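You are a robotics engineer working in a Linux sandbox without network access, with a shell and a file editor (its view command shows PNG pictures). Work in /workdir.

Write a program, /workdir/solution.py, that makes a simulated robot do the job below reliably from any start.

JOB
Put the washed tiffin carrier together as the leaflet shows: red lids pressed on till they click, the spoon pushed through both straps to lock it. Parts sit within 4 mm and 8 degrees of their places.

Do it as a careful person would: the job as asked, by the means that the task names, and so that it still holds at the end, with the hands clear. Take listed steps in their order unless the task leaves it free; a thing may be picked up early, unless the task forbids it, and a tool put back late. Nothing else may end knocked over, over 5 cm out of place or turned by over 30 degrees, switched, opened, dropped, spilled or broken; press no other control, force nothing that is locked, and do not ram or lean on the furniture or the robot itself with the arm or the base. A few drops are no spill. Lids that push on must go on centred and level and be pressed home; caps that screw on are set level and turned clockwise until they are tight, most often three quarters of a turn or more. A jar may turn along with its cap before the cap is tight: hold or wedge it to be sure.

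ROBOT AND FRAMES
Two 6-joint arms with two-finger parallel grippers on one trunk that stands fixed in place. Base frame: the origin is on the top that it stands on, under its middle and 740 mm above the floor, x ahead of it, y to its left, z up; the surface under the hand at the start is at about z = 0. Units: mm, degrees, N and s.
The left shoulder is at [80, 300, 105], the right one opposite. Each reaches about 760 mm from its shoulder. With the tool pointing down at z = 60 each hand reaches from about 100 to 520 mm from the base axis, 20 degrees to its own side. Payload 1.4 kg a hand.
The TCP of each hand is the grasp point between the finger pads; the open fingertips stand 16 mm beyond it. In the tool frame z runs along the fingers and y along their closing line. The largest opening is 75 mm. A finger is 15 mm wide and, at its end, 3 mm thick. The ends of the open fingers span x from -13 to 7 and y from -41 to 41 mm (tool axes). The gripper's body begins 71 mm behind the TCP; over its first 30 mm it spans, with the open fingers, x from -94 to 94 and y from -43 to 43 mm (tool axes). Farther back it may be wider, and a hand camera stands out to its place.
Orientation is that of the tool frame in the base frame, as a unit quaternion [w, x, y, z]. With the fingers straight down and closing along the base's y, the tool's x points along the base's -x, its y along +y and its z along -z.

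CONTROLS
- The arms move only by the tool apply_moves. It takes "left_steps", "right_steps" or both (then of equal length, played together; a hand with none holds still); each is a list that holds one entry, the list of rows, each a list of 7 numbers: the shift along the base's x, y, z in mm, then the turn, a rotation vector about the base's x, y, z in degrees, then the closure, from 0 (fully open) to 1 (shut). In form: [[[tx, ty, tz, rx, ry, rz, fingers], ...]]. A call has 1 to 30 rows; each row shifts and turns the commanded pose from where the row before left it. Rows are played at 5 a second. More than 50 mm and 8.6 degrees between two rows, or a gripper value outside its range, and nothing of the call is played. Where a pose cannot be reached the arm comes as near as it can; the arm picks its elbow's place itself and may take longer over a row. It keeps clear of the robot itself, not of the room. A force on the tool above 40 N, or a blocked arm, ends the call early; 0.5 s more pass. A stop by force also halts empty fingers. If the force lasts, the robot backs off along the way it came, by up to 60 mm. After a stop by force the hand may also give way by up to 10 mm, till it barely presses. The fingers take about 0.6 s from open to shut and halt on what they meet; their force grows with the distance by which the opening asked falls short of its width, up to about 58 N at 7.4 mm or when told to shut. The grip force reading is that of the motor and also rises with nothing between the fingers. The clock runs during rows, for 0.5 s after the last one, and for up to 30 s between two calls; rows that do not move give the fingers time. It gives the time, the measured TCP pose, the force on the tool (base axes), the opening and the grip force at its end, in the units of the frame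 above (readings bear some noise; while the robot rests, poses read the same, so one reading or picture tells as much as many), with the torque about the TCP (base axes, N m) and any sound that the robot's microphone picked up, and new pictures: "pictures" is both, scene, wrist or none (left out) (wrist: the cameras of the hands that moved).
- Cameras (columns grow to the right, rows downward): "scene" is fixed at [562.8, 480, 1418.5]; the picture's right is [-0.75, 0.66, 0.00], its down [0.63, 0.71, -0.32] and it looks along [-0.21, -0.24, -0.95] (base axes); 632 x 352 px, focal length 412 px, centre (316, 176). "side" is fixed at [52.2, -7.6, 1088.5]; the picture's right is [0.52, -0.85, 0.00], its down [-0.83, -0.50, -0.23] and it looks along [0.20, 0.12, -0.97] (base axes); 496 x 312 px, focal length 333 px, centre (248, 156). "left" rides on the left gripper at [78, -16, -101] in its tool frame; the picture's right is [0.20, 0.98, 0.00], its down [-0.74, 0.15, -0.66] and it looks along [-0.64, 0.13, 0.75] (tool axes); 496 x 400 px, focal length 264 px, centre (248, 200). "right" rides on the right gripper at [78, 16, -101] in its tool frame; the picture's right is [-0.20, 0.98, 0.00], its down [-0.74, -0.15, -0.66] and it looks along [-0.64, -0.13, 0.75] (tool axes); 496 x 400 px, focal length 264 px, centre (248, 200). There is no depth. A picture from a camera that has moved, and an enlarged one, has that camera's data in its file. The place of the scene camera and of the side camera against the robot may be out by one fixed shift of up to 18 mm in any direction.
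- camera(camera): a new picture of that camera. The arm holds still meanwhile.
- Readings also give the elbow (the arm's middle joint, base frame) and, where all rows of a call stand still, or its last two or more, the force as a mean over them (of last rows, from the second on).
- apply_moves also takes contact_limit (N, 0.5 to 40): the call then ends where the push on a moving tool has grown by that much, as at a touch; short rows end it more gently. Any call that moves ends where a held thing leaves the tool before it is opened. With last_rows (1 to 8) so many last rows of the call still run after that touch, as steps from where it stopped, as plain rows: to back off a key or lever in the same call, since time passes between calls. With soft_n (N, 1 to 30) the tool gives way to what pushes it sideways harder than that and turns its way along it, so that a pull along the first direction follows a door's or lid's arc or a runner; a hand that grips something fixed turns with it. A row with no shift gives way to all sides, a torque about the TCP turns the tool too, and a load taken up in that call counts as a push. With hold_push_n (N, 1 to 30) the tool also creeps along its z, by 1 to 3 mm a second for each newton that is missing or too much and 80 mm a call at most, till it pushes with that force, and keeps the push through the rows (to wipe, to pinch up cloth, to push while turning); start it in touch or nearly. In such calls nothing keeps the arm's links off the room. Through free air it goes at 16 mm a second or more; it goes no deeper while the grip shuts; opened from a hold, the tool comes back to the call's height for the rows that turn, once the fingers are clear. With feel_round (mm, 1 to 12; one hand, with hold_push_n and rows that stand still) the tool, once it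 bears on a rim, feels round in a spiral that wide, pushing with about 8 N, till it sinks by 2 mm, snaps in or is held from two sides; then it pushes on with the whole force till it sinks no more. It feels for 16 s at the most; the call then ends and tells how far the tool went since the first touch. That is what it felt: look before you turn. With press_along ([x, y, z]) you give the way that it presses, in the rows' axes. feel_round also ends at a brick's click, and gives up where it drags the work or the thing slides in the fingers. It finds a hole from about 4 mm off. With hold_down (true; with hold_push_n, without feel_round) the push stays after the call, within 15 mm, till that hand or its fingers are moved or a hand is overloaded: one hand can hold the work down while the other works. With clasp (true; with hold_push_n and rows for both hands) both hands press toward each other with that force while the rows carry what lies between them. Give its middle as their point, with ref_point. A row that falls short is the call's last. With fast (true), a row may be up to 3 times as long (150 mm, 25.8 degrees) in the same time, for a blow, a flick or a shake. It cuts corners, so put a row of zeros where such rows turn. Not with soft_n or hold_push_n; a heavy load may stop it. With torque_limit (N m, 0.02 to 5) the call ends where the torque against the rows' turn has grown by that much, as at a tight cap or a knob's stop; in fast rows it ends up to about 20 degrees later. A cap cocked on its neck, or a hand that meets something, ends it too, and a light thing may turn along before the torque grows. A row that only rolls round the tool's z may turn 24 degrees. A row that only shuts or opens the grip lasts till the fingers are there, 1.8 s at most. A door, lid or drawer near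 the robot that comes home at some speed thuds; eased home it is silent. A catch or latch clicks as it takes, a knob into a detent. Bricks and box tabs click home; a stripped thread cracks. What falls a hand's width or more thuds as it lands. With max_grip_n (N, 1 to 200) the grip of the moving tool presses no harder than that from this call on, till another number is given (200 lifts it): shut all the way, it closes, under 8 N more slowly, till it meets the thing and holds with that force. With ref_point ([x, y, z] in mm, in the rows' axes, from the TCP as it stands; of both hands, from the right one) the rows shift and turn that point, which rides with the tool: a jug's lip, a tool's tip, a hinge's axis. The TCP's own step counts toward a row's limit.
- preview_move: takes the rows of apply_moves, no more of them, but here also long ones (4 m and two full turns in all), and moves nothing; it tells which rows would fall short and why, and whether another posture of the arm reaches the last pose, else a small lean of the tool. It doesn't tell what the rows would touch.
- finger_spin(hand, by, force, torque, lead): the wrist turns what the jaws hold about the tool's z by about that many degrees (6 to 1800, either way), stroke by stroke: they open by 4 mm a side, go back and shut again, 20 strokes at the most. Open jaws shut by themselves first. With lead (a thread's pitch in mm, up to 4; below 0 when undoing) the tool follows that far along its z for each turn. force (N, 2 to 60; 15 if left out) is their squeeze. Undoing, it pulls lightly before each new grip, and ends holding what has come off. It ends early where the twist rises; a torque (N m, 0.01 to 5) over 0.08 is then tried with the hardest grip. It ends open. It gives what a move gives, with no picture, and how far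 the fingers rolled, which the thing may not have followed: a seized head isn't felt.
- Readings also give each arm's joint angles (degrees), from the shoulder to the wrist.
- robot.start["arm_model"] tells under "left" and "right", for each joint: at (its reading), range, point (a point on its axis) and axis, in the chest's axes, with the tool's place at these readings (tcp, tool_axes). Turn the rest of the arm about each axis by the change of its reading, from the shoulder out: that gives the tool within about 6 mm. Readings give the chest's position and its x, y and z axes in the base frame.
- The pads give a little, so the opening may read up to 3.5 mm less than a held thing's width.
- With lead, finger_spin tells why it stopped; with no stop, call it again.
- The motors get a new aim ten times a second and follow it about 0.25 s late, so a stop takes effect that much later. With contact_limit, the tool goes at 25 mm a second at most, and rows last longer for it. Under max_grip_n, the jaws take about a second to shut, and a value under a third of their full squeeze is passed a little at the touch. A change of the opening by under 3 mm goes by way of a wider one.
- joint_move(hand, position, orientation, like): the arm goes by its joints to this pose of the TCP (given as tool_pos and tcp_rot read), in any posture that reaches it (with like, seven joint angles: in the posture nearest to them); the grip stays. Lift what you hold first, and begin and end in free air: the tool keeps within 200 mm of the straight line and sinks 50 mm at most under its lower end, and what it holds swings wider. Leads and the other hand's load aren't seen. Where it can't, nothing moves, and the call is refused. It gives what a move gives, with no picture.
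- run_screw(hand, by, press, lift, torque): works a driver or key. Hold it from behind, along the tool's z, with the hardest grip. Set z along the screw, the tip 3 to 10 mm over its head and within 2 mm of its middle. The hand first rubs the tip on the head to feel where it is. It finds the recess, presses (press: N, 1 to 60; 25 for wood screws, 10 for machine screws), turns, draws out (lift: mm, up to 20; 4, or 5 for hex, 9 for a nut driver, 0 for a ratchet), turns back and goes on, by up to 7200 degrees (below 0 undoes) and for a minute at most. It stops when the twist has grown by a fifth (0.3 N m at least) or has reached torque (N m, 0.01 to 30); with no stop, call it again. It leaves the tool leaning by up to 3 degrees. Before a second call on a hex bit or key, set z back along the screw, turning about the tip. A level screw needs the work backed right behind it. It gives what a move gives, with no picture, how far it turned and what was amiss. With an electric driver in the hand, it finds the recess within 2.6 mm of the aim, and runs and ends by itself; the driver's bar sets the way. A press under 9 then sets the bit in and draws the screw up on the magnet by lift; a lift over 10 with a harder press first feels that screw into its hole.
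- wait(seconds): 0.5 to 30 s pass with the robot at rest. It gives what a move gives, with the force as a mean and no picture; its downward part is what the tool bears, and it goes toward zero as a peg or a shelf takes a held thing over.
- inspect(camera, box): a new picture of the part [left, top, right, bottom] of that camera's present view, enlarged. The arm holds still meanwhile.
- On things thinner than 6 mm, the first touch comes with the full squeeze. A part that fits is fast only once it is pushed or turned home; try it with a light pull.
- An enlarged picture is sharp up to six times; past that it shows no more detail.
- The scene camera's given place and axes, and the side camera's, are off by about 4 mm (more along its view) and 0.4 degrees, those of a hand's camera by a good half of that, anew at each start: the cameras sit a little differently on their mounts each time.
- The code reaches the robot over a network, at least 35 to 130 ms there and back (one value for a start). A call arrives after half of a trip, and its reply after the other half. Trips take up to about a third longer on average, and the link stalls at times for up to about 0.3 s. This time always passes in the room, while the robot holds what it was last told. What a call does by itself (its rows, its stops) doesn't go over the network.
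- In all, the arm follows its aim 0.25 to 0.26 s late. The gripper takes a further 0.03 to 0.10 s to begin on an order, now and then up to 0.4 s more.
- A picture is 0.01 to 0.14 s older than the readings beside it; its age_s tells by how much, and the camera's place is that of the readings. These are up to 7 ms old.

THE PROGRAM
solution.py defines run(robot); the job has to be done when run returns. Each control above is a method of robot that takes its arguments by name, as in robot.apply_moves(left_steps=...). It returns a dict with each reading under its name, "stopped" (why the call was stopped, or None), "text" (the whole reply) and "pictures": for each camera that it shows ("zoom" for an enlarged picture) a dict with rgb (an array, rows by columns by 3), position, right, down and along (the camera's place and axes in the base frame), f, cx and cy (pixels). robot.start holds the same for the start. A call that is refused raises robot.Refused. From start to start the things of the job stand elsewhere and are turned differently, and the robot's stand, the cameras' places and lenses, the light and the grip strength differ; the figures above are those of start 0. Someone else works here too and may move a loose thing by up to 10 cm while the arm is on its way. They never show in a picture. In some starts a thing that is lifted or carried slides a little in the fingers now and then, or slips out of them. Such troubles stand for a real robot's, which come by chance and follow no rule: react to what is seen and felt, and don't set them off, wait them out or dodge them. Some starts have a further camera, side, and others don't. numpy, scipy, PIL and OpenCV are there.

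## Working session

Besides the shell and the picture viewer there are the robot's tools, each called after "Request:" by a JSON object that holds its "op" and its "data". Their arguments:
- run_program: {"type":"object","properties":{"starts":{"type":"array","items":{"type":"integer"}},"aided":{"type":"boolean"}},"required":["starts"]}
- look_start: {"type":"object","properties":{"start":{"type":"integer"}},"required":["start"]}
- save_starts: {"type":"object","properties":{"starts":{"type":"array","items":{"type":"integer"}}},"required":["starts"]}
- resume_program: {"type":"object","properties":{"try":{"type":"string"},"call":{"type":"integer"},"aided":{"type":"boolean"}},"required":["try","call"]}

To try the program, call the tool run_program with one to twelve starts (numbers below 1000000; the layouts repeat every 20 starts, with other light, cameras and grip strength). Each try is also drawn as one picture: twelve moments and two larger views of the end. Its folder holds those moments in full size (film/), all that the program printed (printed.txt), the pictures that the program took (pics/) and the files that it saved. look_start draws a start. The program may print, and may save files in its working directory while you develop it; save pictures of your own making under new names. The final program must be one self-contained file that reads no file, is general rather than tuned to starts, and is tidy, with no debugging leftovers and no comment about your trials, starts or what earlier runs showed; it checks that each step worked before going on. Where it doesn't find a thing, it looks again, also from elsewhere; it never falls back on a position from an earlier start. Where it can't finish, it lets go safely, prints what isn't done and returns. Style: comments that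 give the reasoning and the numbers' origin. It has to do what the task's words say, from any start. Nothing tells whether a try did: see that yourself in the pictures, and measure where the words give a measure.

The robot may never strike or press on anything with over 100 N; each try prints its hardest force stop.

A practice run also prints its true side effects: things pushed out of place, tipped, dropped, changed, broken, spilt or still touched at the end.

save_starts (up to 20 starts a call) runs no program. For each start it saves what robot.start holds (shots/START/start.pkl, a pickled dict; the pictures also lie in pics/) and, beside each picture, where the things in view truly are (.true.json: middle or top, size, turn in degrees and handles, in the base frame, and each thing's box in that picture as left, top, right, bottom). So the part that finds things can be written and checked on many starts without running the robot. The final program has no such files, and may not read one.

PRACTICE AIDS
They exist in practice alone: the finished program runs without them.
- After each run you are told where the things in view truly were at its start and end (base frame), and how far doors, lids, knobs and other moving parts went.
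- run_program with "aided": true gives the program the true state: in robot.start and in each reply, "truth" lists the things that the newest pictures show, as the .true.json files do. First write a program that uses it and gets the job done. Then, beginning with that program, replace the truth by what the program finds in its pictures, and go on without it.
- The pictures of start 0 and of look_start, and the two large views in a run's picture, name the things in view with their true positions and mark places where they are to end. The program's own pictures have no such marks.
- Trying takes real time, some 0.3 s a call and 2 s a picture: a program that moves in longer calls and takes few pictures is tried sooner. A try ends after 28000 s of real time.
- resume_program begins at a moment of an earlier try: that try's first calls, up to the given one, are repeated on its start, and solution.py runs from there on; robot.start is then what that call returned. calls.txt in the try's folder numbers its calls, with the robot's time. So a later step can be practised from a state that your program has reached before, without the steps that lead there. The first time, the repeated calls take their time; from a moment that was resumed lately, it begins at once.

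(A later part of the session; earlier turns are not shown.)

```bash
cd /workdir && cat src/f_cell.py
```

```text
# ======================================================================================
# Moving and looking
# ======================================================================================

CLUTTER = 64.0  # a hand on its way stays above this level, in case a thing has been moved unseen
FIT_FLOOR = variances(0.15, 0.15, 0.15, 0.06, 0.06, 0.06)  # the shapes are no truer than this
SEEN = 0.62  # a part counts as seen if this share of its outline lies on edges
PUSHED = (8, 8, 0, 0, 0, 8)  # how far a part may have been pushed along the table unseen (sigmas in its own axes)


class Cell:
    """The robot and what it believes of the things around it."""

    def __init__(self, robot):
        self.robot, self.belief = robot, Belief()
        self.arms = [Arm(name, self.belief, robot.start) for name in SIDE]
        self.parts, self.trays, self.room, self.stand = [], [], None, stand_solids()
        self.lenses = {name: Picture(data) for name, data in robot.start["pictures"].items()}
        self.heard, self.hazards = "", []
        for arm in self.arms:
            self.see_fingers(arm, self.lenses[arm.name])

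    def other(self, arm):
        return self.arms[arm is self.arms[0]]

    def note(self, reply):
        for arm in self.arms:
            arm.note(reply)
        self.heard += f" {reply.get('heard') or ''}"

    # ---- what is in the way

    def solids(self, without=()):
        """The room and the parts, save those that ride on the given nodes."""
        room = [Placed(solid, thing.pose) for thing in [self.room, *self.trays] if thing for solid in thing.shape.solids]
        parts = [part.solid for part in self.parts if not any(part.rides_on(node) for node in without)]
        return self.stand + [POLE_ZONE] + room + parts + self.hazards

    def reach(self, arm, opening, without=(), load=None, extra=(), alone=False):
        """`alone` plans as if the other arm were at rest."""
        solids = self.solids([arm.tool, *without]) + list(extra) + ([] if alone else self.other(arm).solids())
        return Reach(arm.side, arm.links.offsets, arm.links.mount, solids, opening, load)

    def reach_on_the_way(self, arm, alone=False):
        load = None
        if arm.held:
            load = np.column_stack([carry(arm.held.local, arm.held.kind.balls[:, :3]), arm.held.kind.balls[:, 3]])
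        return self.reach(arm, max(arm.width, arm.opening), load=load, alone=alone)

    # ---- moving

    def play(self, arm, postures, **options):
        """Command these postures one after the other, a row each. Returns why it ended early, if it did."""
        closure = float(np.clip(1 - arm.opening / WIDE_OPEN, 0, 1))
        tools = tool_pose(arm.side, np.array([arm.aim, *postures]))
        turns = rotation_vector(tools[1:, :3, :3] @ np.swapaxes(tools[:-1, :3, :3], 1, 2))
        rows = [[*step, closure] for step in np.hstack([np.diff(tools[:, :3, 3], axis=0), turns]).round(4).tolist()]
        for first in range(0, len(rows), 30):
            try:
                reply = self.robot.apply_moves(**{f"{arm.name}_steps": [rows[first:first + 30]]}, **options)
            except self.robot.Refused as refusal:
                raise Trouble(f"the robot refused a move: {refusal}")
            self.note(reply)
            ended = reply["stopped"] or next((key for key in reply if "out of reach" in key), None)
            # After a stop the rows count from where the arm is.
            arm.aim = arm.joints if ended else postures[:first + 30][-1]
            if ended and arm.held:
                self.pause()  # if the part has slipped out, the fingers need a moment to show it
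            if arm.held and not arm.held.kind.fills(arm.width):
                part, arm.held = arm.held, None
                self.belief.hand_over(part, None)
                raise Lost(part)
            if ended:
                return ended

    def pause(self):
        self.note(self.robot.wait(seconds=0.5))

    def set_opening(self, arm, opening):
        arm.opening = min(opening, WIDE_OPEN)
        self.play(arm, [arm.aim, arm.aim])

    def travel(self, arm, goal):
        """Go to a posture by a free way."""
        if norm((goal - arm.joints) * MM_PER_DEGREE) < 15:
            return
        reach = self.reach_on_the_way(arm)
        reach.obstacles = Obstacles(reach.obstacles.solids + [Hull(corners((-2e3, 2e3), (-2e3, 2e3), (-9, CLUTTER - ROOMY)))])
        way = reach.route(arm.joints, goal)
        if way is None:
            raise Trouble(f"no free way for the {arm.name} arm")
        postures = []
        for a, b in zip(way, way[1:]):
            # Rows stay well under 50 mm and 8.6 degrees, and are shorter where there is little room.
            # They are halved at either end, and a row of rest follows, lest the trailing arm cut the corner.
            joints = np.linspace(a, b, 11)
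            pace = np.clip(reach.clearance(joints[1:-1]).mean() / ROOMY, 0.3, 0.8 if arm.held else 1.0)
            tools = tool_pose(arm.side, joints)
            steps = inverse(tools[:-1]) @ tools[1:]
            count = int(10 * max(norm(steps[:, :3, 3]).max() / 44, norm(rotation_vector(steps)).max() / 7.8) / pace) + 1
            shares = np.append(np.arange(count) + 0.5, [count, count]) / count
            postures += list(a + shares[:, None] * (b - a) + arm.sag)
        ended = self.play(arm, postures)
        if ended:
            raise Trouble(f"the {arm.name} arm was stopped on its way: {ended}")

    def rest(self, arm):
        posture = FOLDED if arm.held else REST
        if norm((arm.joints - posture) * MM_PER_DEGREE) > 60:
            self.travel(arm, posture)

    def glide(self, arm, tool, point=(0, 0, 0), slack=0.3, **options):
        """Make a short move toward a true pose of the tool, so that above all `point` gets to its place.

        The wrist's joints stick most, and each of their jerks throws the tool a millimetre off. So
        they stay as they are while they are right within `slack` degrees, and the three big joints
        make up for that. Each joint is aimed ahead by its friction; what is then left is taken for sag.
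        """
        exact = arm.joints_to(tool)
        if joint_room(exact) < -4:
            raise Trouble(f"the {arm.name} arm can't reach that far")
        start = arm.joints
        moving = np.abs(exact - start) > [0, 0, 0, slack, slack, slack]
        goal = np.where(moving, exact, start)
        places = carry(tool_pose(arm.side, np.vstack([exact, goal + np.eye(4, 6, -1)])), [point])[:, 0]
        goal[:3] += np.linalg.solve((places[2:] - places[1]).T, places[0] - places[1])
        ahead = np.clip((goal - start) * [0.25, 0.25, 0.25, 9, 9, 9], -STICKING, STICKING)
        step = step_between(*tool_pose(arm.side, np.array([start, goal])))
        count = int(max(norm(step[:3]) / 8, norm(step[3:]) / 4)) + 1
        ended = self.play(arm, list(np.linspace(start, goal, count + 1)[1:] + ahead + arm.sag), **options)
        if not ended and norm(arm.force) < 8:
            arm.sag = np.clip(arm.sag + 0.4 * moving * (goal - arm.joints), -MOST_SAG, MOST_SAG)
        return ended

    def settle(self, arm, tool, tolerance, point=(0, 0, 0), slack=0.5, tries=6):
        """Glide till a point of the tool is within the tolerance of its place; its height counts half."""
        for _ in range(tries):
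            shift, turn = arm.miss(tool, point)
            if norm(shift * (1, 1, 0.5)) < tolerance and norm(turn) < 1.6 * slack:
                return
            ended = self.glide(arm, tool, point, slack)
            if ended:
                raise Trouble(f"the {arm.name} hand was stopped: {ended}")

    # ---- looking

    def snap(self, name, box=None):
        if box is None:
            return Picture(self.robot.camera(camera=name)["pictures"][name])
        return Picture(self.robot.inspect(camera=name, box=[int(side) for side in box])["pictures"]["zoom"])

    def photograph(self, arm, *parts, settled=False):
        """A picture of these parts, enlarged to about two pixels a millimetre if they are far away."""
        if not settled:
            self.pause()
        lens, size = self.lenses[arm.name], np.array(self.lenses[arm.name].rgb.shape[1::-1])
        points = np.vstack([carry(self.belief.relative(part, arm.camera)[0], part.shape.points[::5]) for part in parts])
        distance = max(points[:, 2].min(), 50)
        doubt = max(np.sqrt(np.trace(self.belief.doubt(part, arm.camera)[:3, :3])) for part in parts)
        low, high = np.clip(bounds_of(lens.pixels(points), (12 + 2 * doubt) * lens.f / distance), 0, size)
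        share = max(((high - low) / size).max(), lens.f / distance / 2.2)
        if share > 0.75:
            return self.snap(arm.name)
        corner = np.clip((low + high - share * size) / 2, 0, size * (1 - share))
        return self.snap(arm.name, [*corner, *(corner + share * size)])

    def blockers(self, camera, part):
        """The solids that may stand between a camera and a part, in the camera's axes."""
        solids = self.stand + [other.solid for other in self.parts if other is not part]
        if self.room and part is not self.room:
            solids.append(Placed(self.room.shape.solids[0], self.room.pose))  # the leaflet
        for arm in self.arms:
            solids += arm.fingers() + [Placed(RAIL, arm.tool.pose)] if camera.rides_on(arm.camera) else arm.solids()
        low, high = np.array([solid.bounds for solid in solids]).transpose(1, 0, 2)
        ends = carry(part.pose, bounds_of(part.shape.points))
        near = segment_gap((low + high) / 2, camera.place, ends.mean(axis=0)) < (norm(high - low) + norm(ends[1] - ends[0])) / 2
        back = inverse(camera.pose)
        return [(solid, back) for solid, chosen in zip(solids, near) if chosen]

    def see_fingers(self, arm, picture):
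        """The fingers' outline tells how the camera sits on its mount."""
        guess, doubt = self.belief.relative(arm.tool, arm.camera)[0], self.belief.doubt(arm.tool, arm.camera) + FIT_FLOOR
        fit = fit_pose(picture, finger_edges(arm.width, arm.side), guess, doubt)
        if fit and fit.support > 0.45:
            self.belief.learn(arm.tool, arm.camera, fit.in_camera, fit.information, doubt)

    def see(self, picture, camera, part, play=None, loose=None, enough=SEEN):
        """Fit a part in a picture and learn from it. Returns the fit, or None if the part isn't there.

        If it doesn't fit well where it should be, it (or `loose`, on which it rides) may have
        shifted by `play` (six sigmas).
        """
        (guess, sway), blockers = self.belief.relative(part, camera), self.blockers(camera, part)
        doubt = self.belief.doubt(part, camera) + FIT_FLOOR
        fit = fit_pose(picture, part.shape, guess, doubt, blockers)
        if play is not None and not (fit and fit.support > 0.85 and fit.surprise < 10):
            sway = sway[:, (loose or part).slot]
            more = doubt + sway @ variances(*play) @ sway.T
            wider = fit_pose(picture, part.shape, guess, more, blockers)
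            # With this much freedom a few edge points always find something to lie on.
            if wider and wider.support >= enough and wider.count >= 45 and (not fit or wider.score > fit.score + 0.09):
                self.belief.loosen(loose or part, *play)
                fit, doubt = wider, more
        if not fit or fit.support < enough or fit.surprise > 40:
            return None
        self.belief.learn(part, camera, fit.in_camera, fit.information, doubt)
        part.confirmed = True
        return fit

    def viewpoints(self, arm, spot, distances=(210, 290, 400), slopes=(20, 35, 50, 65, 80)):
        """Free postures from which the hand's camera has a spot in view, just beyond the fingertips or beside what they hold."""
        tools = []
        for heading, slope, aside in itertools.product(range(0, 360, 20), slopes, (0, -24, 24) if arm.held else [0]):
            # The camera looks 41 degrees ahead of the fingers; they leave its view free up to 8 degrees short of that.
            turn = hand_turn(heading + aside, 69 - slope)
            sight = rotation((0, 0, heading)) @ rotation((0, slope, 0)) @ [1, 0, 0]
            tools += [shifted(turn, spot - distance * sight - (turn @ arm.camera.local)[:3, 3]) for distance in distances]
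        reach = self.reach_on_the_way(arm)
        tools = np.array(tools)
        tools = tools[(tools[:, 2, 3] > CLUTTER + 25) & (reach.room(reach.joints(tools)) > 6)]
        joints = reach.joints(tools)
        return joints[reach.clearance(joints) > 26]

    def in_view(self, picture, camera, part):
        """The share of a part's outline that a picture should show."""
        in_camera = self.belief.relative(part, camera)[0]
        shown = Outline(picture, part.shape, in_camera, self.blockers(camera, part)).count
        return shown / max(len(part.shape.edges_seen_from(inverse(in_camera)[:3, 3])[0]), 1)

    def sights(self, arm, part, views):
        """For each posture: the share of a part that the hand's camera would see, and the camera's place in the part's axes."""
        shares, eyes, present = [], [], arm.joints
        for joints in views:
            arm.links.set_joints(joints)
            shares.append(self.in_view(self.lenses[arm.name], arm.camera, part))
            eyes.append(carry(inverse(part.pose), arm.camera.place))
        arm.links.set_joints(present)
        return np.array(shares), np.reshape(eyes, (-1, 3))

    def views_of(self, arm, part, near):
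        """Postures from which a part shows well and from close by, the best first; `near` is where the arm goes next."""
        tool, reach = tool_pose(arm.side, near), self.reach_on_the_way(arm)
        back = unit(tool[:3, 0] * (1, 1, 0))
        views = joints_for(arm.side, np.array([shifted(tool, far * back + up * UP)
                                               for far in (50, 100, 160) for up in (-30, 0, 40)]))
        views = views[reach.room(views) > 2]
        views = np.vstack([views[reach.clearance(views) > 20], self.viewpoints(arm, carry(part.pose, (0, 0, part.kind.height / 2)))])
        views = views[np.argsort(norm((views - near) * MM_PER_DEGREE))[:60]]
        shares, eyes = self.sights(arm, part, views)
        worths = np.minimum(shares, 0.75) - norm((views - near) * MM_PER_DEGREE) / 3000 - norm(eyes) / 2000
        return views[[k for k in np.argsort(-worths) if shares[k] > 0.2]]

    def calibrate(self, arm, frame):
        """Look at the frame and what stands round it from very different postures."""
        views = self.viewpoints(arm, carry(frame.pose, (0, 0, 60)), (270, 350, 430))
        taken = [views[np.argmin(norm((views - np.median(views, axis=0)) * MM_PER_DEGREE))]]
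        # Should the frame have been moved since the survey, that mustn't be taken for an error of the cameras.
        self.belief.loosen(frame, 20, 20, 0, 0, 0, 10)
        sightings = 0
        for attempt in range(7):
            self.travel(arm, taken[-1])
            self.pause()
            picture = self.snap(arm.name)
            if self.see(picture, arm.camera, frame, PUSHED):
                sightings += 1
                for part in self.parts if sightings > 1 else ():
                    near = part.kind.radius and norm(part.place - arm.camera.place) < 450
                    if part is not frame and near and self.in_view(picture, arm.camera, part) > 0.7:
                        self.see(picture, arm.camera, part, PUSHED, enough=0.7)
            if sightings == 4 or attempt - sightings >= 2:
                break
            taken.append(views[np.argmax(norm(views[:, None] - taken).min(axis=1))])
        if sightings < 2:
            raise Lost(frame)
```

```bash
cd /workdir && cat src/g_finding.py
```

```text
# A find must show some likeness to its kind; more if any small ring or straight edge resembles it.
LIKE = {POT: 0.72, SPOON: 0.78, HANDLE: 0.62}
# Large things are looked for first: a tin's well looks much like a pot, and so does a red lid.
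GROUPS = ((YELLOW_TRAY,), (CREAM_TRAY,), (FRAME, TWO_WELL_TIN, GROOVED_TIN, FLAT_LID, KNOB_LID),
          (POT_LID, LONG_DIVIDER, SHORT_DIVIDER, HANDLE), (POT, SPOON))
# Outward turns of an arm, times its bearings (upright, stretched up, folded), in which it may wait for a survey.
STANDBY = np.array([(-out, *bearing) for out in (0, 45, 90, -30)
                    for bearing in (REST[1:], (-10, 50, -30, 90, 90), (-10, 50, -30, 90, -90), FOLDED[1:])])
FIXTURES = {LONG_DIVIDER: HOLDER, SHORT_DIVIDER: HOLDER, SPOON: RESTS}


def far_or_near(in_camera):
    """The doubt of a thing's pose along the line of sight, from a camera whose height is off by about 12 mm."""
    sight = np.append(unit(inverse(in_camera)[:3, 3]), [0, 0, 0])
    return 12 ** 2 * np.outer(sight, sight)


class Finding(Cell):
    """The cell with its ways to find things of which it doesn't know where they are."""

    def __init__(self, robot):
        super().__init__(robot)
        # The fixed cameras may be out by a shift of up to 18 mm, and by 4 mm and 0.4 degrees more.
        self.posts = {name: self.belief.add(Node(None, lens.frame), 11, 11, 12, 0.4, 0.4, 0.4)
                      for name, lens in self.lenses.items() if name not in SIDE}
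        self.missing, self.mirages = [], []

    def floor_at(self, spots):
        """The level of the table or tray at these spots, and how far they are from a tray's rim."""
        inside = np.max([(tray.shape.bounds[1, :2] - np.abs(carry(inverse(tray.pose), spots)[..., :2])).min(axis=-1)
                         for tray in self.trays], axis=0)
        return TRAY_FLOOR * (inside > 0), np.abs(inside - 2) - 2

    def overlook(self, camera, pictures, area):
        """The plan view from a camera, and a node for the axes of that view."""
        for picture in pictures:
            picture.frame = camera.pose
        view = plan_view(pictures, area)
        return view, Node(camera, inverse(camera.pose) @ view.frame)

    def scan(self, name, spots):
        """A fixed camera's plan view of these spots, from pictures enlarged to nearly a pixel a millimetre."""
        lens, camera = self.snap(name), self.posts[name]
        seen, size = carry(inverse(camera.pose), spots), np.array([lens.width, lens.height])
        pixels, pictures = lens.pixels(seen), [lens]
        pixels = pixels[lens.inside(pixels, 0)]
        if len(pixels):
            tile = size * np.clip(lens.f / np.median(seen[:, 2]) / 0.9, 1 / 6, 1)
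            low, high = bounds_of(pixels, 8)
            counts = np.ceil((high - low) / tile / 0.95).astype(int)
            for step in np.ndindex(*counts):
                share = np.where(counts > 1, step / np.maximum(counts - 1, 1), 0.5)
                corner = np.clip(low + (high - low - tile) * share, 0, size - tile)
                if ((pixels > corner) & (pixels < corner + tile)).all(axis=1).mean() > 0.006:
                    pictures.append(self.snap(name, [*corner, *(corner + tile)]))
        return self.overlook(camera, pictures, bounds_of(spots[:, :2], 20))

    def judge(self, view, camera, kind, place):
        """Fit a thing of this kind near a place, if most of it would show."""
        part, back = Part(kind, None, place), inverse(view.frame)
        if self.in_view(view, camera, part) < 0.55:
            return None
        if kind.circle and kind.period:
            part.local = max((place @ upright(0, 0, 0, yaw) for yaw in range(0, kind.period, 6)),
                             key=lambda turned: Outline(view, kind.shape, back @ turned).lie(view, 2.5))
        doubt = variances(2.5, 2.5, 3 if kind is SPOON else 1, 0.4, 0.4, 3 if kind.period else 0.1) + far_or_near(back @ part.pose)
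        return fit_pose(view, kind.shape, back @ part.pose, doubt, self.blockers(camera, part), 600)

    def detect(self, view, camera, kinds):
        """The best finds of these kinds (each as often as it is listed), as kinds and fits.

        Two things can't stand in one place, so the better of two such finds rules the other out.
        """
        standing = [(part.kind, part.pose) for part in (self.parts if self.room else self.trays) if part.parent is None and part.kind.radius]
        finds = []
        for kind in dict.fromkeys(kinds):
            own, fits = view.only(kind.colour), []
            for place in likely_places(own, kind, TRAY_FLOOR / 2 + (kind is SPOON) * SPOON_REST):
                if self.room:
                    place[2, 3] += self.floor_at(place[:3, 3])[0] - TRAY_FLOOR / 2
                walled = self.room and self.room.solid.distance(carry(place, [30 * UP]))[0] < 10
                refuted = any(other is kind and norm(place[:2, 3] - at.place[:2]) < 20 for other, at in self.mirages)
                if len(fits) < kinds.count(kind) + (11 if kind.circle else 6) and not (
                        walled or refuted or any(overlap(kind, place, *other) for other in standing)):
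                    fits += filter(None, [self.judge(own, camera, kind, place)])
            finds += [(kind, fit) for fit in fits if fit.likeness > LIKE.get(kind, 0.56)]
        wanted, result = list(kinds), []
        for kind, fit in sorted(finds, key=lambda find: -find[1].likeness):
            if kind in wanted and not any(overlap(kind, view.frame @ fit.in_camera, *other) for other in standing):
                wanted.remove(kind)
                standing.append((kind, view.frame @ fit.in_camera))
                result.append((kind, fit))
        return result

    def enter_find(self, part, camera, fit):
        """Believe a part to stand on the table where a fit has it."""
        place = camera.pose @ fit.in_camera
        floor = self.floor_at(place[:3, 3])[0] if self.room else 0.0
        on_rests = part.kind is SPOON
        self.belief.reset(part, None, upright(*place[:2, 3], floor + on_rests * SPOON_REST, yaw_of(place)),
                          100, 100, 5 if on_rests else 0.2, 0.1, 0.1, 30 if part.kind.period else 0.1)
        # Such a small picture tells the direction well, but the distance hardly at all.
        noise = variances(1, 1, 1, 2, 2, 1) + 4 * far_or_near(fit.in_camera)
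        self.belief.assume(part, camera, fit.in_camera, np.linalg.solve(np.eye(6) + fit.information @ noise, fit.information))

    def take_in(self, view, camera):
        """Look for the missing parts in a plan view; the trays first, since they tell where the room is."""
        for group in GROUPS:
            kinds = [part.kind for part in self.missing if part.kind in group]
            for kind, fit in self.detect(view, camera, kinds) if self.room or group in GROUPS[:2] else ():
                part = next(part for part in self.missing if part.kind is kind)
                self.enter_find(part, camera, fit)
                self.missing.remove(part)
                self.hazards = [] if kind is FRAME else self.hazards
                self.parts += [other for other in self.everything if other.rides_on(part) and self.room]
                self.trays += [part] * (not self.room)
                view.frame = camera.pose
                say("found", kind.name, part.place.round(), round(yaw_of(part.pose)), round(fit.likeness, 2))
            if len(self.trays) == 2 and not self.room:
                yellow, cream = self.trays
                yaw = np.mean([wrapped(yaw_of(tray.pose), 90) for tray in self.trays])
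                corner = upright(*(yellow.place + cream.place) / 2, yaw) @ pose(-BETWEEN_TRAYS)
                self.room = Part(ROOM, yellow, inverse(yellow.pose) @ corner)

    def stand_by(self, camera, spots, weights):
        """Take the arms to where they hide least of these spots from a camera. Returns which spots show."""
        shown = np.ones(len(spots), bool)
        for arm in self.arms:
            # A held part stays low. Turning outward has to wait till the walls are known.
            postures = STANDBY[3::4] if arm.held else STANDBY if self.room else STANDBY[:4]
            postures = postures[self.reach_on_the_way(arm).clearance(postures) > ROOMY]
            present, hidden = arm.joints, []
            for joints in (*postures, present):
                arm.links.set_joints(joints)
                hidden.append(Shape(*arm.solids()).hides(spots, camera.place))
            costs = np.array(hidden) @ weights + norm((np.vstack([postures, present]) - present) * MM_PER_DEGREE) / 500
            best = int(np.argmin(costs))
            if best < len(postures):
                self.travel(arm, postures[best])
            shown &= ~hidden[best]
        return shown

    def sweep(self, spot):
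        """Look round a spot with the hand camera that gets the best view from above."""
        for arm in sorted(self.arms, key=lambda arm: (bool(arm.held), -arm.side * spot[1])):
            self.rest(self.other(arm))
            views = self.viewpoints(arm, spot, (260, 330, 400), (50, 65, 80))
            if len(views):
                heights = (tool_pose(arm.side, views) @ arm.camera.local)[:, 2, 3]
                self.travel(arm, views[np.argmax(np.minimum(heights, 300) - norm((views - arm.joints) * MM_PER_DEGREE) / 10)])
                self.pause()
                return self.take_in(*self.overlook(arm.camera, [self.snap(arm.name)] * 2, bounds_of(spot[None, :2], 200)))

    def search(self, near=None, hands=True):
        """Search for the missing parts on the whole table, or round a place.

        Each fixed camera looks twice, the second time at what the arms hid. Then the hands' cameras look.
        """
        spots = np.array([(x, y, 20.0) for x in np.arange(*TABLE[:, 0], 20) for y in np.arange(*TABLE[:, 1], 20)])
        if near is not None:
            spots = spots[norm((spots - near)[:, :2]) < 200]
        likely = np.exp(-(norm((spots - ((330, 0, 0) if near is None else near))[:, :2]) / (520 if near is None else 130)) ** 4)
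        for name, camera in self.posts.items():
            weights = likely
            for _ in range(3 if near is None else 2):
                if self.missing and weights.max() > 0.3:
                    weights = np.where(self.stand_by(camera, spots, weights), 0.1 * weights, weights)
                    self.take_in(*self.scan(name, spots))
        if hands and self.room:
            likely = likely * (self.room.solid.distance(spots) > 15)
            while self.missing and likely.max() > 0.5:
                spot = spots[np.argmax(likely)]
                likely = likely * (norm(spots - spot) > (150 if near is None else 95))
                self.sweep(spot)

    def survey(self, kinds):
        """Find the room and all the things in it."""
        self.missing = [self.belief.add(Part(kind, None, np.eye(4)), *np.zeros(6)) for kind in kinds]
        self.everything = self.missing + [self.belief.add(Part(FIXTURES[part.kind], part, np.eye(4)), *np.zeros(6))
                                          for part in self.missing if part.kind in FIXTURES]
        for arm in self.arms:
            self.rest(arm)
        self.search(hands=False)
        if not self.room:
            raise Trouble("the trays aren't seen")

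    def leave_fixtures(self, part):
        for other in self.everything:
            if other.parent is part and other.kind in FIXTURES.values():
                self.belief.hand_over(other, None)

    def refind(self, part):
        """Search for a part that isn't where it was believed to be; what stands on it has gone with it."""
        for arm in self.arms:
            self.rest(arm)
        self.leave_fixtures(part)
        self.belief.hand_over(part, None)
        if not part.confirmed:
            self.mirages.append((part.kind, Node(self.room, inverse(self.room.pose) @ part.pose)))
        if part.kind is FRAME:  # it is tall, and may be anywhere within 10 cm
            self.hazards = [Placed(Hull(corners((-150, 150), (-150, 150), (0, STRAP_TOP))), upright(*part.place))]
        self.parts = [other for other in self.parts if not other.rides_on(part)]
        self.missing.append(part)
        self.search(part.place)

    def known(self, kind):
        """The parts of a kind that stand on the table, after a search if none is known."""
        for attempt in range(3):
            parts = [part for part in self.parts if part.kind is kind and part.parent is None]
            if parts:
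                return parts
            if attempt:
                self.mirages = []  # a close look may have been wrong to rule a place out
            if attempt < 2:
                self.search()
        raise Missing(f"the {kind.name} isn't found")
```

```bash
cd /workdir && sed -n 1,235p src/h_handling.py
```

```text
# ======================================================================================
# Picking parts up and setting them down
# ======================================================================================

HOVER = 60.0  # from this far above a part, the hand's camera sees all of it
SPARE, LET_GO = 14.0, 6.0  # the opening beyond a part's width, to take it and to leave it
AMPLE = 8.0  # more clearance than this is no better
GUARD = 18.0  # N; ends a move at a touch, and is more than the joints' friction shows
BORNE = 6.0  # N; with this much more force a part is known to rest on something
IN_VIEW = 0.3  # a picture that shows less of a part's outline can't tell that it is gone
# How far a part may have shifted unseen (sigmas in its own axes): jostled in the stack, turned
# as the pads close on it, or slid in the fingers.
JOSTLED, BRUSHED = (0.4, 0.4, 0, 0, 0, 0.4), (4, 4, 0, 0, 0, 4)
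PINCHED, SLID, SLID_FLAT = (1.5, 1.5, 0.3, 1, 1, 3), (4, 4, 4, 7, 7, 7), (4, 0, 4, 0, 7, 0)


def levelled(frame):
    return upright(*frame[:3, 3], yaw_of(frame))


def spaced(start, end, stride):
    """From start to end in equal steps no longer than the stride, without the start."""
    return np.linspace(start, end, int(np.ceil(abs(end - start) / stride)) + 1)[1:]


class Seat:
    """The place of a part: at `offset` in the axes of `base`, and turned by `yaw` against `guide`.

    The part comes in from `rise` away. At the distances in `gates` it enters something tight,
    with `room` to either side. It is let go `early` before its place, or pressed till it clicks.
    A way in is a turn of the part and a lean that it may start with, where the arm's reach ends.
    """

    axis = UP  # against the way in, in the part's axes
    leans = (0,)
    watched = False  # whether the free hand's camera has to look on

    def __init__(self, kind, base, offset, gates, room, rise=HOVER, guide=None, yaw=0.0, early=0.0, clicks=False):
        self.kind, self.base, self.offset, self.guide, self.yaw = kind, base, offset, guide or base, yaw
        self.gates, self.room, self.rise, self.early, self.clicks = gates, room, rise, early, clicks
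        self.ways = list(itertools.product(self.turns(), self.leans))
        self.way, self.part = self.ways[0], None
        self.slack = 0.5 if room > 1.5 or clicks else 0.3  # degrees by which the wrist may be off

    def turns(self):
        return self.kind.turns

    @property
    def pose(self):
        return upright(*carry(levelled(self.base.pose), self.offset), yaw_of(self.guide.pose) + self.yaw)

    def on_way(self, way, distance):
        """The part's pose at a distance along a way, in the seat's axes."""
        turn, lean = way
        return turn @ pose(distance * UP, (0, lean * np.interp(distance, (self.gates[0] + 6, self.rise), (0, 1)), 0))

    def all_ways(self):
        """The part's poses along each way, and what each way costs."""
        distances = np.linspace(self.early, self.rise, max(3, int(self.rise / 20) + 1))
        poses = self.pose @ np.array([[self.on_way(way, distance) for distance in distances] for way in self.ways])
        return poses, np.array([abs(lean) / 5 for _, lean in self.ways])

    def tool(self, distance, aside=(0, 0, 0)):
        """The tool's pose that has the held part this far from its place."""
        return self.pose @ self.on_way(self.way, distance) @ pose(aside) @ inverse(self.part.local)

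    def point(self, distance):
        """The point of the held part that matters most there, in the tool's axes."""
        return self.part.local[:3, 3]

    def misfit(self):
        """How far the part is from its place: along the way in, aside of it, in lean and in turn."""
        home = inverse(levelled(self.base.pose)) @ self.pose @ self.on_way(self.way, 0)
        off = inverse(self.base.pose @ home) @ self.part.pose
        along = off[:3, 3] @ self.axis
        turn = abs(wrapped(yaw_of(off), self.kind.period)) if self.kind.period else 0.0
        return along, norm(off[:3, 3] - along * self.axis), lean_of(off), turn

    def is_filled(self):
        """Within the job's 4 mm and 8 degrees, less what the pictures may be off by."""
        along, aside, lean, turn = self.misfit()
        return abs(along) < 2.5 and aside < max(3.3, self.room) and lean < 4 and turn < 6


class Grooves(Seat):
    """A divider's place. Once it is well into its grooves it is let go, and slides home by itself."""

    leans, watched = (0, -10, 10), True


class Windows(Seat):
    """The spoon's place. It comes in level from either side, and may start a little rolled."""

    axis, leans, watched = np.array([1.0, 0, 0]), (0, -7, 7), True
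    HOME = 12.3  # as in the leaflet: the tip stands out by 20 mm, and the bowl stops just short of the strap

    def turns(self):
        return FRAME.turns

    def on_way(self, way, distance):
        turn, roll = way
        return turn @ pose((self.HOME + distance, 0, 0), (roll * distance / self.rise, 0, 0))

    def point(self, distance):
        """The tip; once that is through the first window, midway between the two."""
        return carry(self.part.local, (SPOON_TIP + max(self.gates[0] - distance, 0) / 2, 0, 0))


class Handling(Finding):
    """The cell with its ways to take and leave parts."""

    watcher = None  # the free arm, while its camera looks on

    # ---- rating grips

    def rate(self, arm, ways, grips, opening, without=()):
        """For each way of a part and each grip, the ease with which an arm follows."""
        tools = ways[:, None] @ grips[:, None]
        return self.reach(arm, opening, without, alone=True).ease(tools.reshape(-1, *tools.shape[2:])).reshape(tools.shape[:2])

    def rate_pick(self, arm, part, at=None):
        """Ease for each turn and grip. The fingertips may come close to the floor, so they are rated a little higher."""
        turned = levelled(part.pose if at is None else at) @ part.kind.turns
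        ways = np.stack([shifted(turned, height * UP) for height in np.linspace(5, HOVER, 3)], axis=1)
        return self.rate(arm, ways, part.kind.grips, part.kind.width + SPARE, [part])

    def rate_seat(self, arm, seat, grips, without=()):
        """Ease for each way and grip."""
        ways, costs = seat.all_ways()
        return np.minimum(self.rate(arm, ways, grips, seat.kind.width + LET_GO, without), AMPLE + 4) - costs[:, None]

    # ---- checking

    def shows(self, arm, part):
        return self.in_view(self.lenses[arm.name], arm.camera, part) > IN_VIEW

    def look(self, arm, part, play, loose=None):
        return self.see(self.photograph(arm, part), arm.camera, part, play, loose)

    def look_at_stack(self, arm, picture, top, play):
        """Update what a picture shows of a part, of the one under it and of the lowest. Tells if any was seen."""
        parts = dict.fromkeys([top.footing, *top.lineage[1::-1]])
        shown = [part for part in parts if self.in_view(picture, arm.camera, part) > 0.15]
        return any([self.see(picture, arm.camera, part, play, top.footing) for part in shown])

    def look_over(self, arm, top, near):
        """Make sure where a part or a stack stands. A tilted hand's camera doesn't see what is right below it."""
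        for looker, posture in ((arm, near), (self.other(arm), REST)):
            views = self.views_of(looker, top, posture)[:9:4]
            if len(views):
                self.rest(self.other(looker))
            for view in views:
                self.travel(looker, view)
                if self.look_at_stack(looker, self.photograph(looker, *top.lineage), top, PUSHED):
                    return self.rest(self.other(arm))
        raise Lost(top.footing)

    def look_at_seat(self, arm, seat):
        """Update the part and what it goes onto. Seen in one picture, the two share that camera's errors."""
        part, stack = seat.part, [] if seat.base is self.room else [seat.base]
        seen = expected = False
        for looker in filter(None, (arm, self.watcher)):
            picture = self.photograph(looker, part, *stack, settled=looker is not arm)
            if stack and looker is self.watcher:
                self.look_at_stack(looker, picture, seat.base, BRUSHED)
            if self.in_view(picture, looker.camera, part) > IN_VIEW / 2:
                seen |= bool(self.see(picture, looker.camera, part, SLID_FLAT if part.kind.flat else SLID))
                expected |= self.shows(looker, part)
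            if stack and looker is arm:
                self.look_at_stack(looker, picture, seat.base, BRUSHED)
        if expected and not seen:
            raise Trouble(f"the {part.kind.name} isn't seen in the hand")

    def post_watcher(self, arm, seat):
        """Bring the free hand's camera to where it sees the held part's side as it goes in."""
        watcher, present = self.other(arm), arm.joints
        spot = seat.pose[:3, 3] + seat.kind.height * UP
        views = self.viewpoints(watcher, spot, (200, 250, 320), (10, 25, 40, 50, 60))
        for distance in (seat.rise, *seat.gates, seat.early):
            arm.links.set_joints(arm.joints_to(seat.tool(distance)))
            views = views[self.reach_on_the_way(watcher).clearance(views) > ROOMY]
        worths = np.zeros(len(views))
        for distance in (seat.gates[0], seat.early):
            arm.links.set_joints(arm.joints_to(seat.tool(distance)))
            shares, eyes = self.sights(watcher, seat.part, views)
            worths += shares * np.abs(unit(eyes)[:, 1]) - norm(eyes) / 2000
        arm.links.set_joints(present)
        say("watch", len(views), worths.max(initial=-9))
        if len(views):
            self.watcher = watcher
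            self.travel(watcher, views[np.argmax(worths)])

    # ---- taking

    def withdraw(self, arm, height):
        """Rise straight up, as far toward this height above the present place as the arm reaches."""
        here = arm.tool.pose
        heights = np.arange(0, height + 5, 5.0)
        within = joint_room(arm.joints_to(np.array([shifted(here, h * UP) for h in heights]))) > 1
        for step in spaced(0, heights[max(np.argmin(np.append(within, False)) - 1, 0)], 35):
            ended = self.glide(arm, shifted(here, step * UP))
            if ended:
                raise Trouble(f"the {arm.name} hand was stopped as it rose: {ended}")

    def pick(self, arm, part, grip):
        """Take a part; `grip` is the tool's pose in the part's axes."""
        def tool(height=0.0):
            return shifted(levelled(part.pose) @ grip, height * UP)

        self.rest(self.other(arm))
        if self.sights(arm, part, [arm.joints_to(tool(HOVER))])[0][0] < IN_VIEW:
            self.look_over(arm, part, arm.joints_to(tool(HOVER)))
        self.travel(arm, arm.joints_to(tool(HOVER)))
        self.set_opening(arm, part.kind.width + SPARE)
        # Just above the part the fingers can't touch it yet, whatever the first look got wrong.
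        above = min(part.kind.height - carry(grip, FINGER_END)[:, 2].min() + 8, HOVER - 10)
        for height, lower, tolerance in ((HOVER, above, 2.5), (above, 3, 1.0)):
            if not self.look(arm, part, PUSHED) and self.shows(arm, part):
                raise Lost(part)
            self.settle(arm, tool(height), tolerance)
            if any(self.glide(arm, tool(step), contact_limit=GUARD) for step in spaced(height, lower, 15)):
                raise Trouble(f"the fingers met something on their way to the {part.kind.name}")
        self.settle(arm, tool(), 1.0, tries=3)
        self.set_opening(arm, 0)
        if not part.kind.fills(arm.width):
            raise Trouble(f"the fingers closed to {arm.width:.1f} mm on the {part.kind.name}")
        self.leave_fixtures(part)
        self.belief.hand_over(part, arm.tool)
        self.belief.loosen(part, *PINCHED)
        # The pads centre the part between them, and a flat part also lies flat on them.
        self.belief.assume(arm.tool, part, grip, np.diag([0, 1 / 0.4 ** 2, 0, *np.array([1, 0, 1]) * part.kind.flat / 0.7 ** 2]))
        arm.held = part
        self.withdraw(arm, HOVER)
```

```bash
cd /workdir && sed -n 235,440p src/h_handling.py; cat src/i_job.py
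```

```text
    # ---- setting down

    def creep(self, arm, seat, start, end, aside):
        """Move the held part on in short steps. Tells if something bore it or stood in its way."""
        back = (seat.pose @ seat.way[0])[:3, :3] @ seat.axis
        free, sag = np.clip(arm.force @ back, 2, 5), arm.sag  # the joints' friction shows as a force
        for distance in spaced(start, end, 1.2 if seat.room < 1 else 2.2):
            goal, point = seat.tool(distance, aside), seat.point(distance)
            if self.glide(arm, goal, point, seat.slack) or (arm.force @ back > free + BORNE and arm.miss(goal, point)[0] @ back < -1):
                arm.sag = sag
                return True
        return False

    def press(self, arm):
        """Push straight down, by aiming ever deeper, till there is a click or far more force than one takes."""
        for _ in range(8):
            deeper = joints_for(arm.side, shifted(tool_pose(arm.side, arm.aim), -1.5 * UP))
            if arm.force[2] > (12 if "snap" in self.heard else 24) or self.play(arm, [deeper]):
                break
        return "snap" in self.heard

    def enter(self, arm, seat, gate):
        """Bring the held part from just before a gate through it; after the last one, to its place.

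        Returns how far it then is from its place.
        """
        home = gate < 10
        across = np.linalg.svd([seat.axis])[2][1:]
        for attempt in range(10):
            self.look_at_seat(arm, seat)
            # If it catches again and again, the pictures are a little off: feel round that place.
            angle = np.radians(137.5 * attempt)
            aside = 0.5 * seat.room * np.sqrt(max(attempt - 1, 0)) * np.array([np.cos(angle), np.sin(angle)]) @ across
            self.settle(arm, seat.tool(gate + 3, aside), max(seat.room / 2, 0.5), seat.point(gate + 3), seat.slack)
            self.heard = ""
            borne = self.creep(arm, seat, gate + 3, -4 if home else gate - 5, aside)
            if not (borne or home or seat.watched):
                return gate - 5
            for part in seat.base.lineage if seat.base is not self.room else ():
                self.belief.loosen(part, *JOSTLED)
            if seat.clicks:
                if self.press(arm):
                    return 0.0
            else:
                self.look_at_seat(arm, seat)
                along, _, lean, _ = seat.misfit()
                say("   enter", gate, attempt, borne, np.array(seat.misfit()))
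                if along < (1.6 if home else gate - 2.5) and lean < 2.5 + abs(seat.way[1]) * (seat.kind is SPOON):
                    return along
            self.glide(arm, seat.tool(gate + 3), seat.point(gate + 3))
        raise Trouble(f"the {seat.kind.name} doesn't go into its place")

    def advance(self, arm, seat, start, end):
        """Bring the held part on along its way, where nothing should hold it up."""
        for distance in spaced(start, end, 25 if end > seat.gates[0] else 18):
            if self.glide(arm, seat.tool(distance), seat.point(distance), seat.slack, contact_limit=GUARD):
                raise Trouble(f"the {seat.kind.name} met something on its way in")
            if seat.watched and distance < seat.gates[0]:
                # The stack tips at less force than the arm can feel, so it is watched instead.
                self.look_at_seat(arm, seat)
                if seat.misfit()[0] > distance + 5:
                    raise Trouble(f"the {seat.kind.name} sticks on its way in")

    def bring_in(self, arm, seat):
        """Take the held part through all gates. If that fails, back out by the same way."""
        distance = seat.rise
        try:
            self.look_at_seat(arm, seat)
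            self.settle(arm, seat.tool(distance), 2.0, seat.point(distance))
            for gate in seat.gates:
                self.advance(arm, seat, distance, gate + 3)
                distance = self.enter(arm, seat, gate)
            if seat.gates[-1] >= 10:
                self.advance(arm, seat, distance, seat.early)
                self.settle(arm, seat.tool(seat.early), 1.2, seat.point(seat.early), tries=3)
        except Trouble:
            for distance in spaced(min(seat.misfit()[0], seat.rise), seat.rise, 18) if arm.held else ():
                self.glide(arm, seat.tool(distance), seat.point(distance))
            raise

    def place(self, arm, seat):
        """Bring the held part to its place, leave it there and check it."""
        part = seat.part = arm.held
        if not self.look(arm, part, SLID_FLAT if part.kind.flat else SLID) and self.shows(arm, part):
            raise Trouble(f"the {part.kind.name} isn't seen in the hand")
        self.rest(self.other(arm))
        self.choose_way(arm, seat)
        if seat.base is not self.room:
            self.look_over(arm, seat.base, arm.joints_to(seat.tool(seat.rise)))
            self.choose_way(arm, seat)
        self.travel(arm, arm.joints_to(seat.tool(seat.rise)))
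        self.watcher = None
        if seat.watched:
            self.post_watcher(arm, seat)
        self.bring_in(arm, seat)
        if arm.force[2] > BORNE:
            self.glide(arm, arm.tool.pose)  # takes the load off, or the hand would drop as it opens
        arm.held = None
        self.belief.hand_over(part, None if seat.base is self.room else seat.base)
        self.set_opening(arm, max(arm.width, part.kind.width) + LET_GO)
        self.settle_part(seat)
        self.rest(self.other(arm))
        self.withdraw(arm, HOVER)
        if not seat.clicks:
            self.check_seat(arm, seat)

    def choose_way(self, arm, seat):
        eases = self.rate_seat(arm, seat, inverse(seat.part.local)[None])[:, 0]
        if not np.isfinite(eases.max()):
            raise Trouble(f"the {seat.kind.name} sits badly in the hand")
        seat.way = seat.ways[np.argmax(eases)]
        say("   way", int(np.argmax(eases)), seat.way[1], eases.max())

    def settle_part(self, seat):
        """A part that is let go sinks onto its seat, somewhere within the room that it has there."""
        part, home = seat.part, seat.pose @ seat.on_way(seat.way, 0)
        if part.parent is not None:
            home = inverse(levelled(part.parent.pose)) @ home
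        self.belief.reset(part, part.parent, home, seat.room / 2, seat.room / 2, 0.4, 0.3, 0.3, 1.0)

    def check_seat(self, arm, seat):
        part = seat.part
        seen = self.shows(arm, part) and self.look(arm, part, SLID)
        for view in () if seen else self.views_of(arm, part, arm.joints)[:9:4]:
            self.travel(arm, view)
            picture = self.photograph(arm, *part.lineage)
            if part.parent is not None:
                self.look_at_stack(arm, picture, part.parent, BRUSHED)
            if self.see(picture, arm.camera, part, SLID):
                seen = True
                break
        say("   after", bool(seen), np.array(seat.misfit()))
        if not seen:
            raise Lost(part)
        if seat.base is not self.room and not seat.is_filled():
            raise Trouble(f"the {part.kind.name} doesn't sit right")

    # ---- choosing

    def free_spots(self, part, near=(280, 0)):
        """Level places with room round them, the best first."""
        spots = np.array([(x, y, 0.0) for x in range(130, 520, 20) for y in range(-260, 261, 20)])
        spots[:, 2], from_rim = self.floor_at(spots)
        reach = part.kind.radius + 6
        level = from_rim > reach
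        others = [other.solid for other in self.parts if not other.rides_on(part)]
        gaps = np.min([solid.distance(spots + height * UP) for height in (4, 25)
                       for solid in others + self.stand + [Placed(self.room.shape.solids[0], self.room.pose)]], axis=0) - reach
        worth = np.minimum(gaps, 70) - norm(spots[:, :2] - near) / 6
        return spots[[k for k in np.argsort(-worth) if level[k] and gaps[k] > 12]]

    def table_seat(self, kind, place):
        in_room = inverse(self.room.pose) @ place
        return Seat(kind, self.room, in_room[:3, 3], (3,), 4.0, yaw=yaw_of(in_room))

    def relay(self, part, taker, wanted):
        """Stand a part where `taker` can get the grip that it wants (a worth for each grip)."""
        kind, best = part.kind, (-np.inf,)
        picks = {arm: self.rate_pick(arm, part) for arm in self.arms}
        yaws = range(0, kind.period, 30) if kind.period else [0]
        for count, (spot, yaw) in enumerate(itertools.product(self.free_spots(part)[::2], yaws)):
            at = upright(*spot, yaw)
            loss = (np.minimum(self.rate_pick(taker, part, at).max(axis=0) - AMPLE, 0) + wanted).max() - wanted.max()
            for giver in self.arms if loss > -3 else ():
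                eases = np.minimum(self.rate_pick(giver, part, at).max(axis=0), picks[giver].max(axis=0))
                worths = np.minimum(eases, AMPLE) - kind.costs + loss
                if worths.max() > best[0]:
                    best = (worths.max(), giver, int(np.argmax(worths)), at)
            if best[0] > AMPLE - 2 - count / 10:
                break
        if len(best) == 1:
            raise Trouble(f"no hand can take the {kind.name}")
        _, giver, grip, at = best
        say("relay", kind.name, giver.name, best[0], at[:3, 3], yaw_of(at), count)
        self.pick(giver, part, kind.turns[np.argmax(picks[giver][:, grip])] @ kind.grips[grip])
        self.place(giver, self.table_seat(kind, at))

    def fetch(self, seat, parts):
        """Take one of these parts with a hand and a grip that can also bring it to the seat."""
        kind = seat.kind
        for relays in range(3):
            wanted = {arm: np.minimum(self.rate_seat(arm, seat, kind.grips, parts if len(parts) == 1 else ()).max(axis=0), AMPLE)
                      - kind.costs for arm in self.arms}
            taker = max(self.arms, key=lambda arm: wanted[arm].max())
            if not np.isfinite(wanted[taker].max()):
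                raise Trouble(f"no hand can bring the {kind.name} to its place")
            choices = []
            for part, arm in itertools.product(parts, self.arms):
                picks = self.rate_pick(arm, part)
                worths = np.minimum(wanted[arm], picks.max(axis=0) - kind.costs)
                grip = int(np.argmax(worths))
                turn = int(np.argmax(picks[:, grip]))
                choices.append((worths[grip] + picks[turn, grip] / 100, picks.max(), part, arm, kind.turns[turn] @ kind.grips[grip]))
            worth, _, part, arm, grip = max(choices, key=lambda choice: choice[0])
            say("fetch", kind.name, arm.name, "worth", worth, "wanted", taker.name, wanted[taker].max(), part.place, "tilt", 180 - lean_of(grip), grip[:3, 3])
            if worth > min(wanted[taker].max() - 1, 3) or (relays and np.isfinite(worth)):
                return self.pick(arm, part, grip) or arm
            self.relay(max(choices, key=lambda choice: choice[1])[2], taker, wanted[taker])
        raise Trouble(f"no good hold on the {kind.name}")

# ======================================================================================
# The job
# ======================================================================================

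THINGS = (YELLOW_TRAY, CREAM_TRAY, FRAME, TWO_WELL_TIN, TWO_WELL_TIN, GROOVED_TIN, *[POT] * 4, *[POT_LID] * 4,
          LONG_DIVIDER, SHORT_DIVIDER, FLAT_LID, KNOB_LID, HANDLE, SPOON)
HANDLE_LEVEL = 163.0  # the top of the knob, on which the handle's plate lies


def follow_leaflet(frame, put):
    """Go through the leaflet's steps. `put` fills a seat, and returns the part that is then in it."""
    def tier(kind, below):
        step = 4.0 if below is frame else below.kind.height - TIN_FOOT
        level = below.place[2] - frame.place[2] + step
        # A tin's prongs have to take the straps between them, and then its foot has to nest.
        gates = (6,) if kind is KNOB_LID else (STRAP_TOP - level - (kind.height - 14), 6)
        return put(Seat(kind, below, (0, 0, step), gates, 1.6, STRAP_TOP + 10 - level, frame))

    def fill(tin):
        pots = [put(Seat(POT, tin, (0, side * WELL, TIN_FLOOR), (3,), 2.2, 65)) for side in BOTH]
        for pot in pots:
            put(Seat(POT_LID, pot, (0, 0, POT_HEIGHT - POT_LID_SKIRT), (8,), 1.2, clicks=True))
        return tin

    deep = tier(GROOVED_TIN, fill(tier(TWO_WELL_TIN, frame)))
    floor = (0, 0, TIN_FLOOR)
    put(Grooves(LONG_DIVIDER, deep, floor, (GROOVE_TOP - TIN_FLOOR,), 0.7, 72, early=9))
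    put(Grooves(SHORT_DIVIDER, deep, floor, (DIVIDER_HEIGHT, DIVIDER_HEIGHT / 2), 0.7, 72, yaw=90, early=6))
    put(Seat(FLAT_LID, deep, (0, 0, TIN_FLOOR + DIVIDER_HEIGHT), (25, 3), 1.9, 55))
    tier(KNOB_LID, fill(tier(TWO_WELL_TIN, deep)))
    put(Seat(HANDLE, frame, (0, 0, HANDLE_LEVEL), (STRAP_TOP - HANDLE_LEVEL, 3), 1.6, 35))
    gates = [strap - SPOON_TIP - Windows.HOME for strap in (STRAP_OUT, -STRAP_IN)]
    put(Windows(SPOON, frame, (0, 0, WINDOW_LOW + 1.5), gates, 1.5, gates[0] + 22))


class Job(Handling):
    def clear_hands(self):
        """Open the empty hands that are down among the things, and raise them."""
        for arm in self.arms:
            if arm.tool.place[2] < 260:
                if not arm.held and arm.opening < arm.width + 1:
                    self.set_opening(arm, arm.width + LET_GO)
                self.withdraw(arm, 40)

    def persist(self, step, *arguments):
        """Do a step; if something goes amiss, find out how things stand now and do it again."""
        trouble = None
        for attempt in range(8):
            try:
                if trouble:
                    self.clear_hands()
                    if isinstance(trouble, Lost):
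                        self.refind(trouble.part)
                    elif attempt % 2 == 0:
                        self.put_down()
                return step(*arguments)
            except Trouble as error:
                trouble = error
                say("TROUBLE", error)
        raise trouble

    def put_down(self):
        """Stand a held part on the table, so that it can be taken anew."""
        for arm in self.arms:
            if arm.held:
                part = arm.held
                yaws = range(0, part.kind.period, 45) if part.kind.period else [0]
                seats = (self.table_seat(part.kind, upright(*spot, yaw)) for spot in self.free_spots(part)[::3] for yaw in yaws)
                seat = next((seat for seat in seats if self.rate_seat(arm, seat, inverse(part.local)[None]).max() > 0), None)
                if seat is None:
                    raise Trouble(f"there is no place to put the {part.kind.name} down")
                self.place(arm, seat)

    def put(self, seat):
        def step():
            if seat.base.footing in self.missing:
                self.known(FRAME)
            arm = next((arm for arm in self.arms if arm.held), None)
            askew = seat.part in self.parts and seat.part.parent is seat.base
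            self.place(arm or self.fetch(seat, [seat.part] if askew else self.known(seat.kind)), seat)
            return seat.part

        return self.persist(step)

    def learn_arm(self, arm):
        frame = self.known(FRAME)[0]
        self.rest(self.other(arm))
        self.calibrate(arm, frame)
        return frame

    def prepare(self):
        self.survey(THINGS)
        for arm in self.arms:
            frame = self.persist(self.learn_arm, arm)
        return frame

    def assemble(self, frame):
        follow_leaflet(frame, self.put)
        for arm in self.arms:
            self.rest(arm)
```

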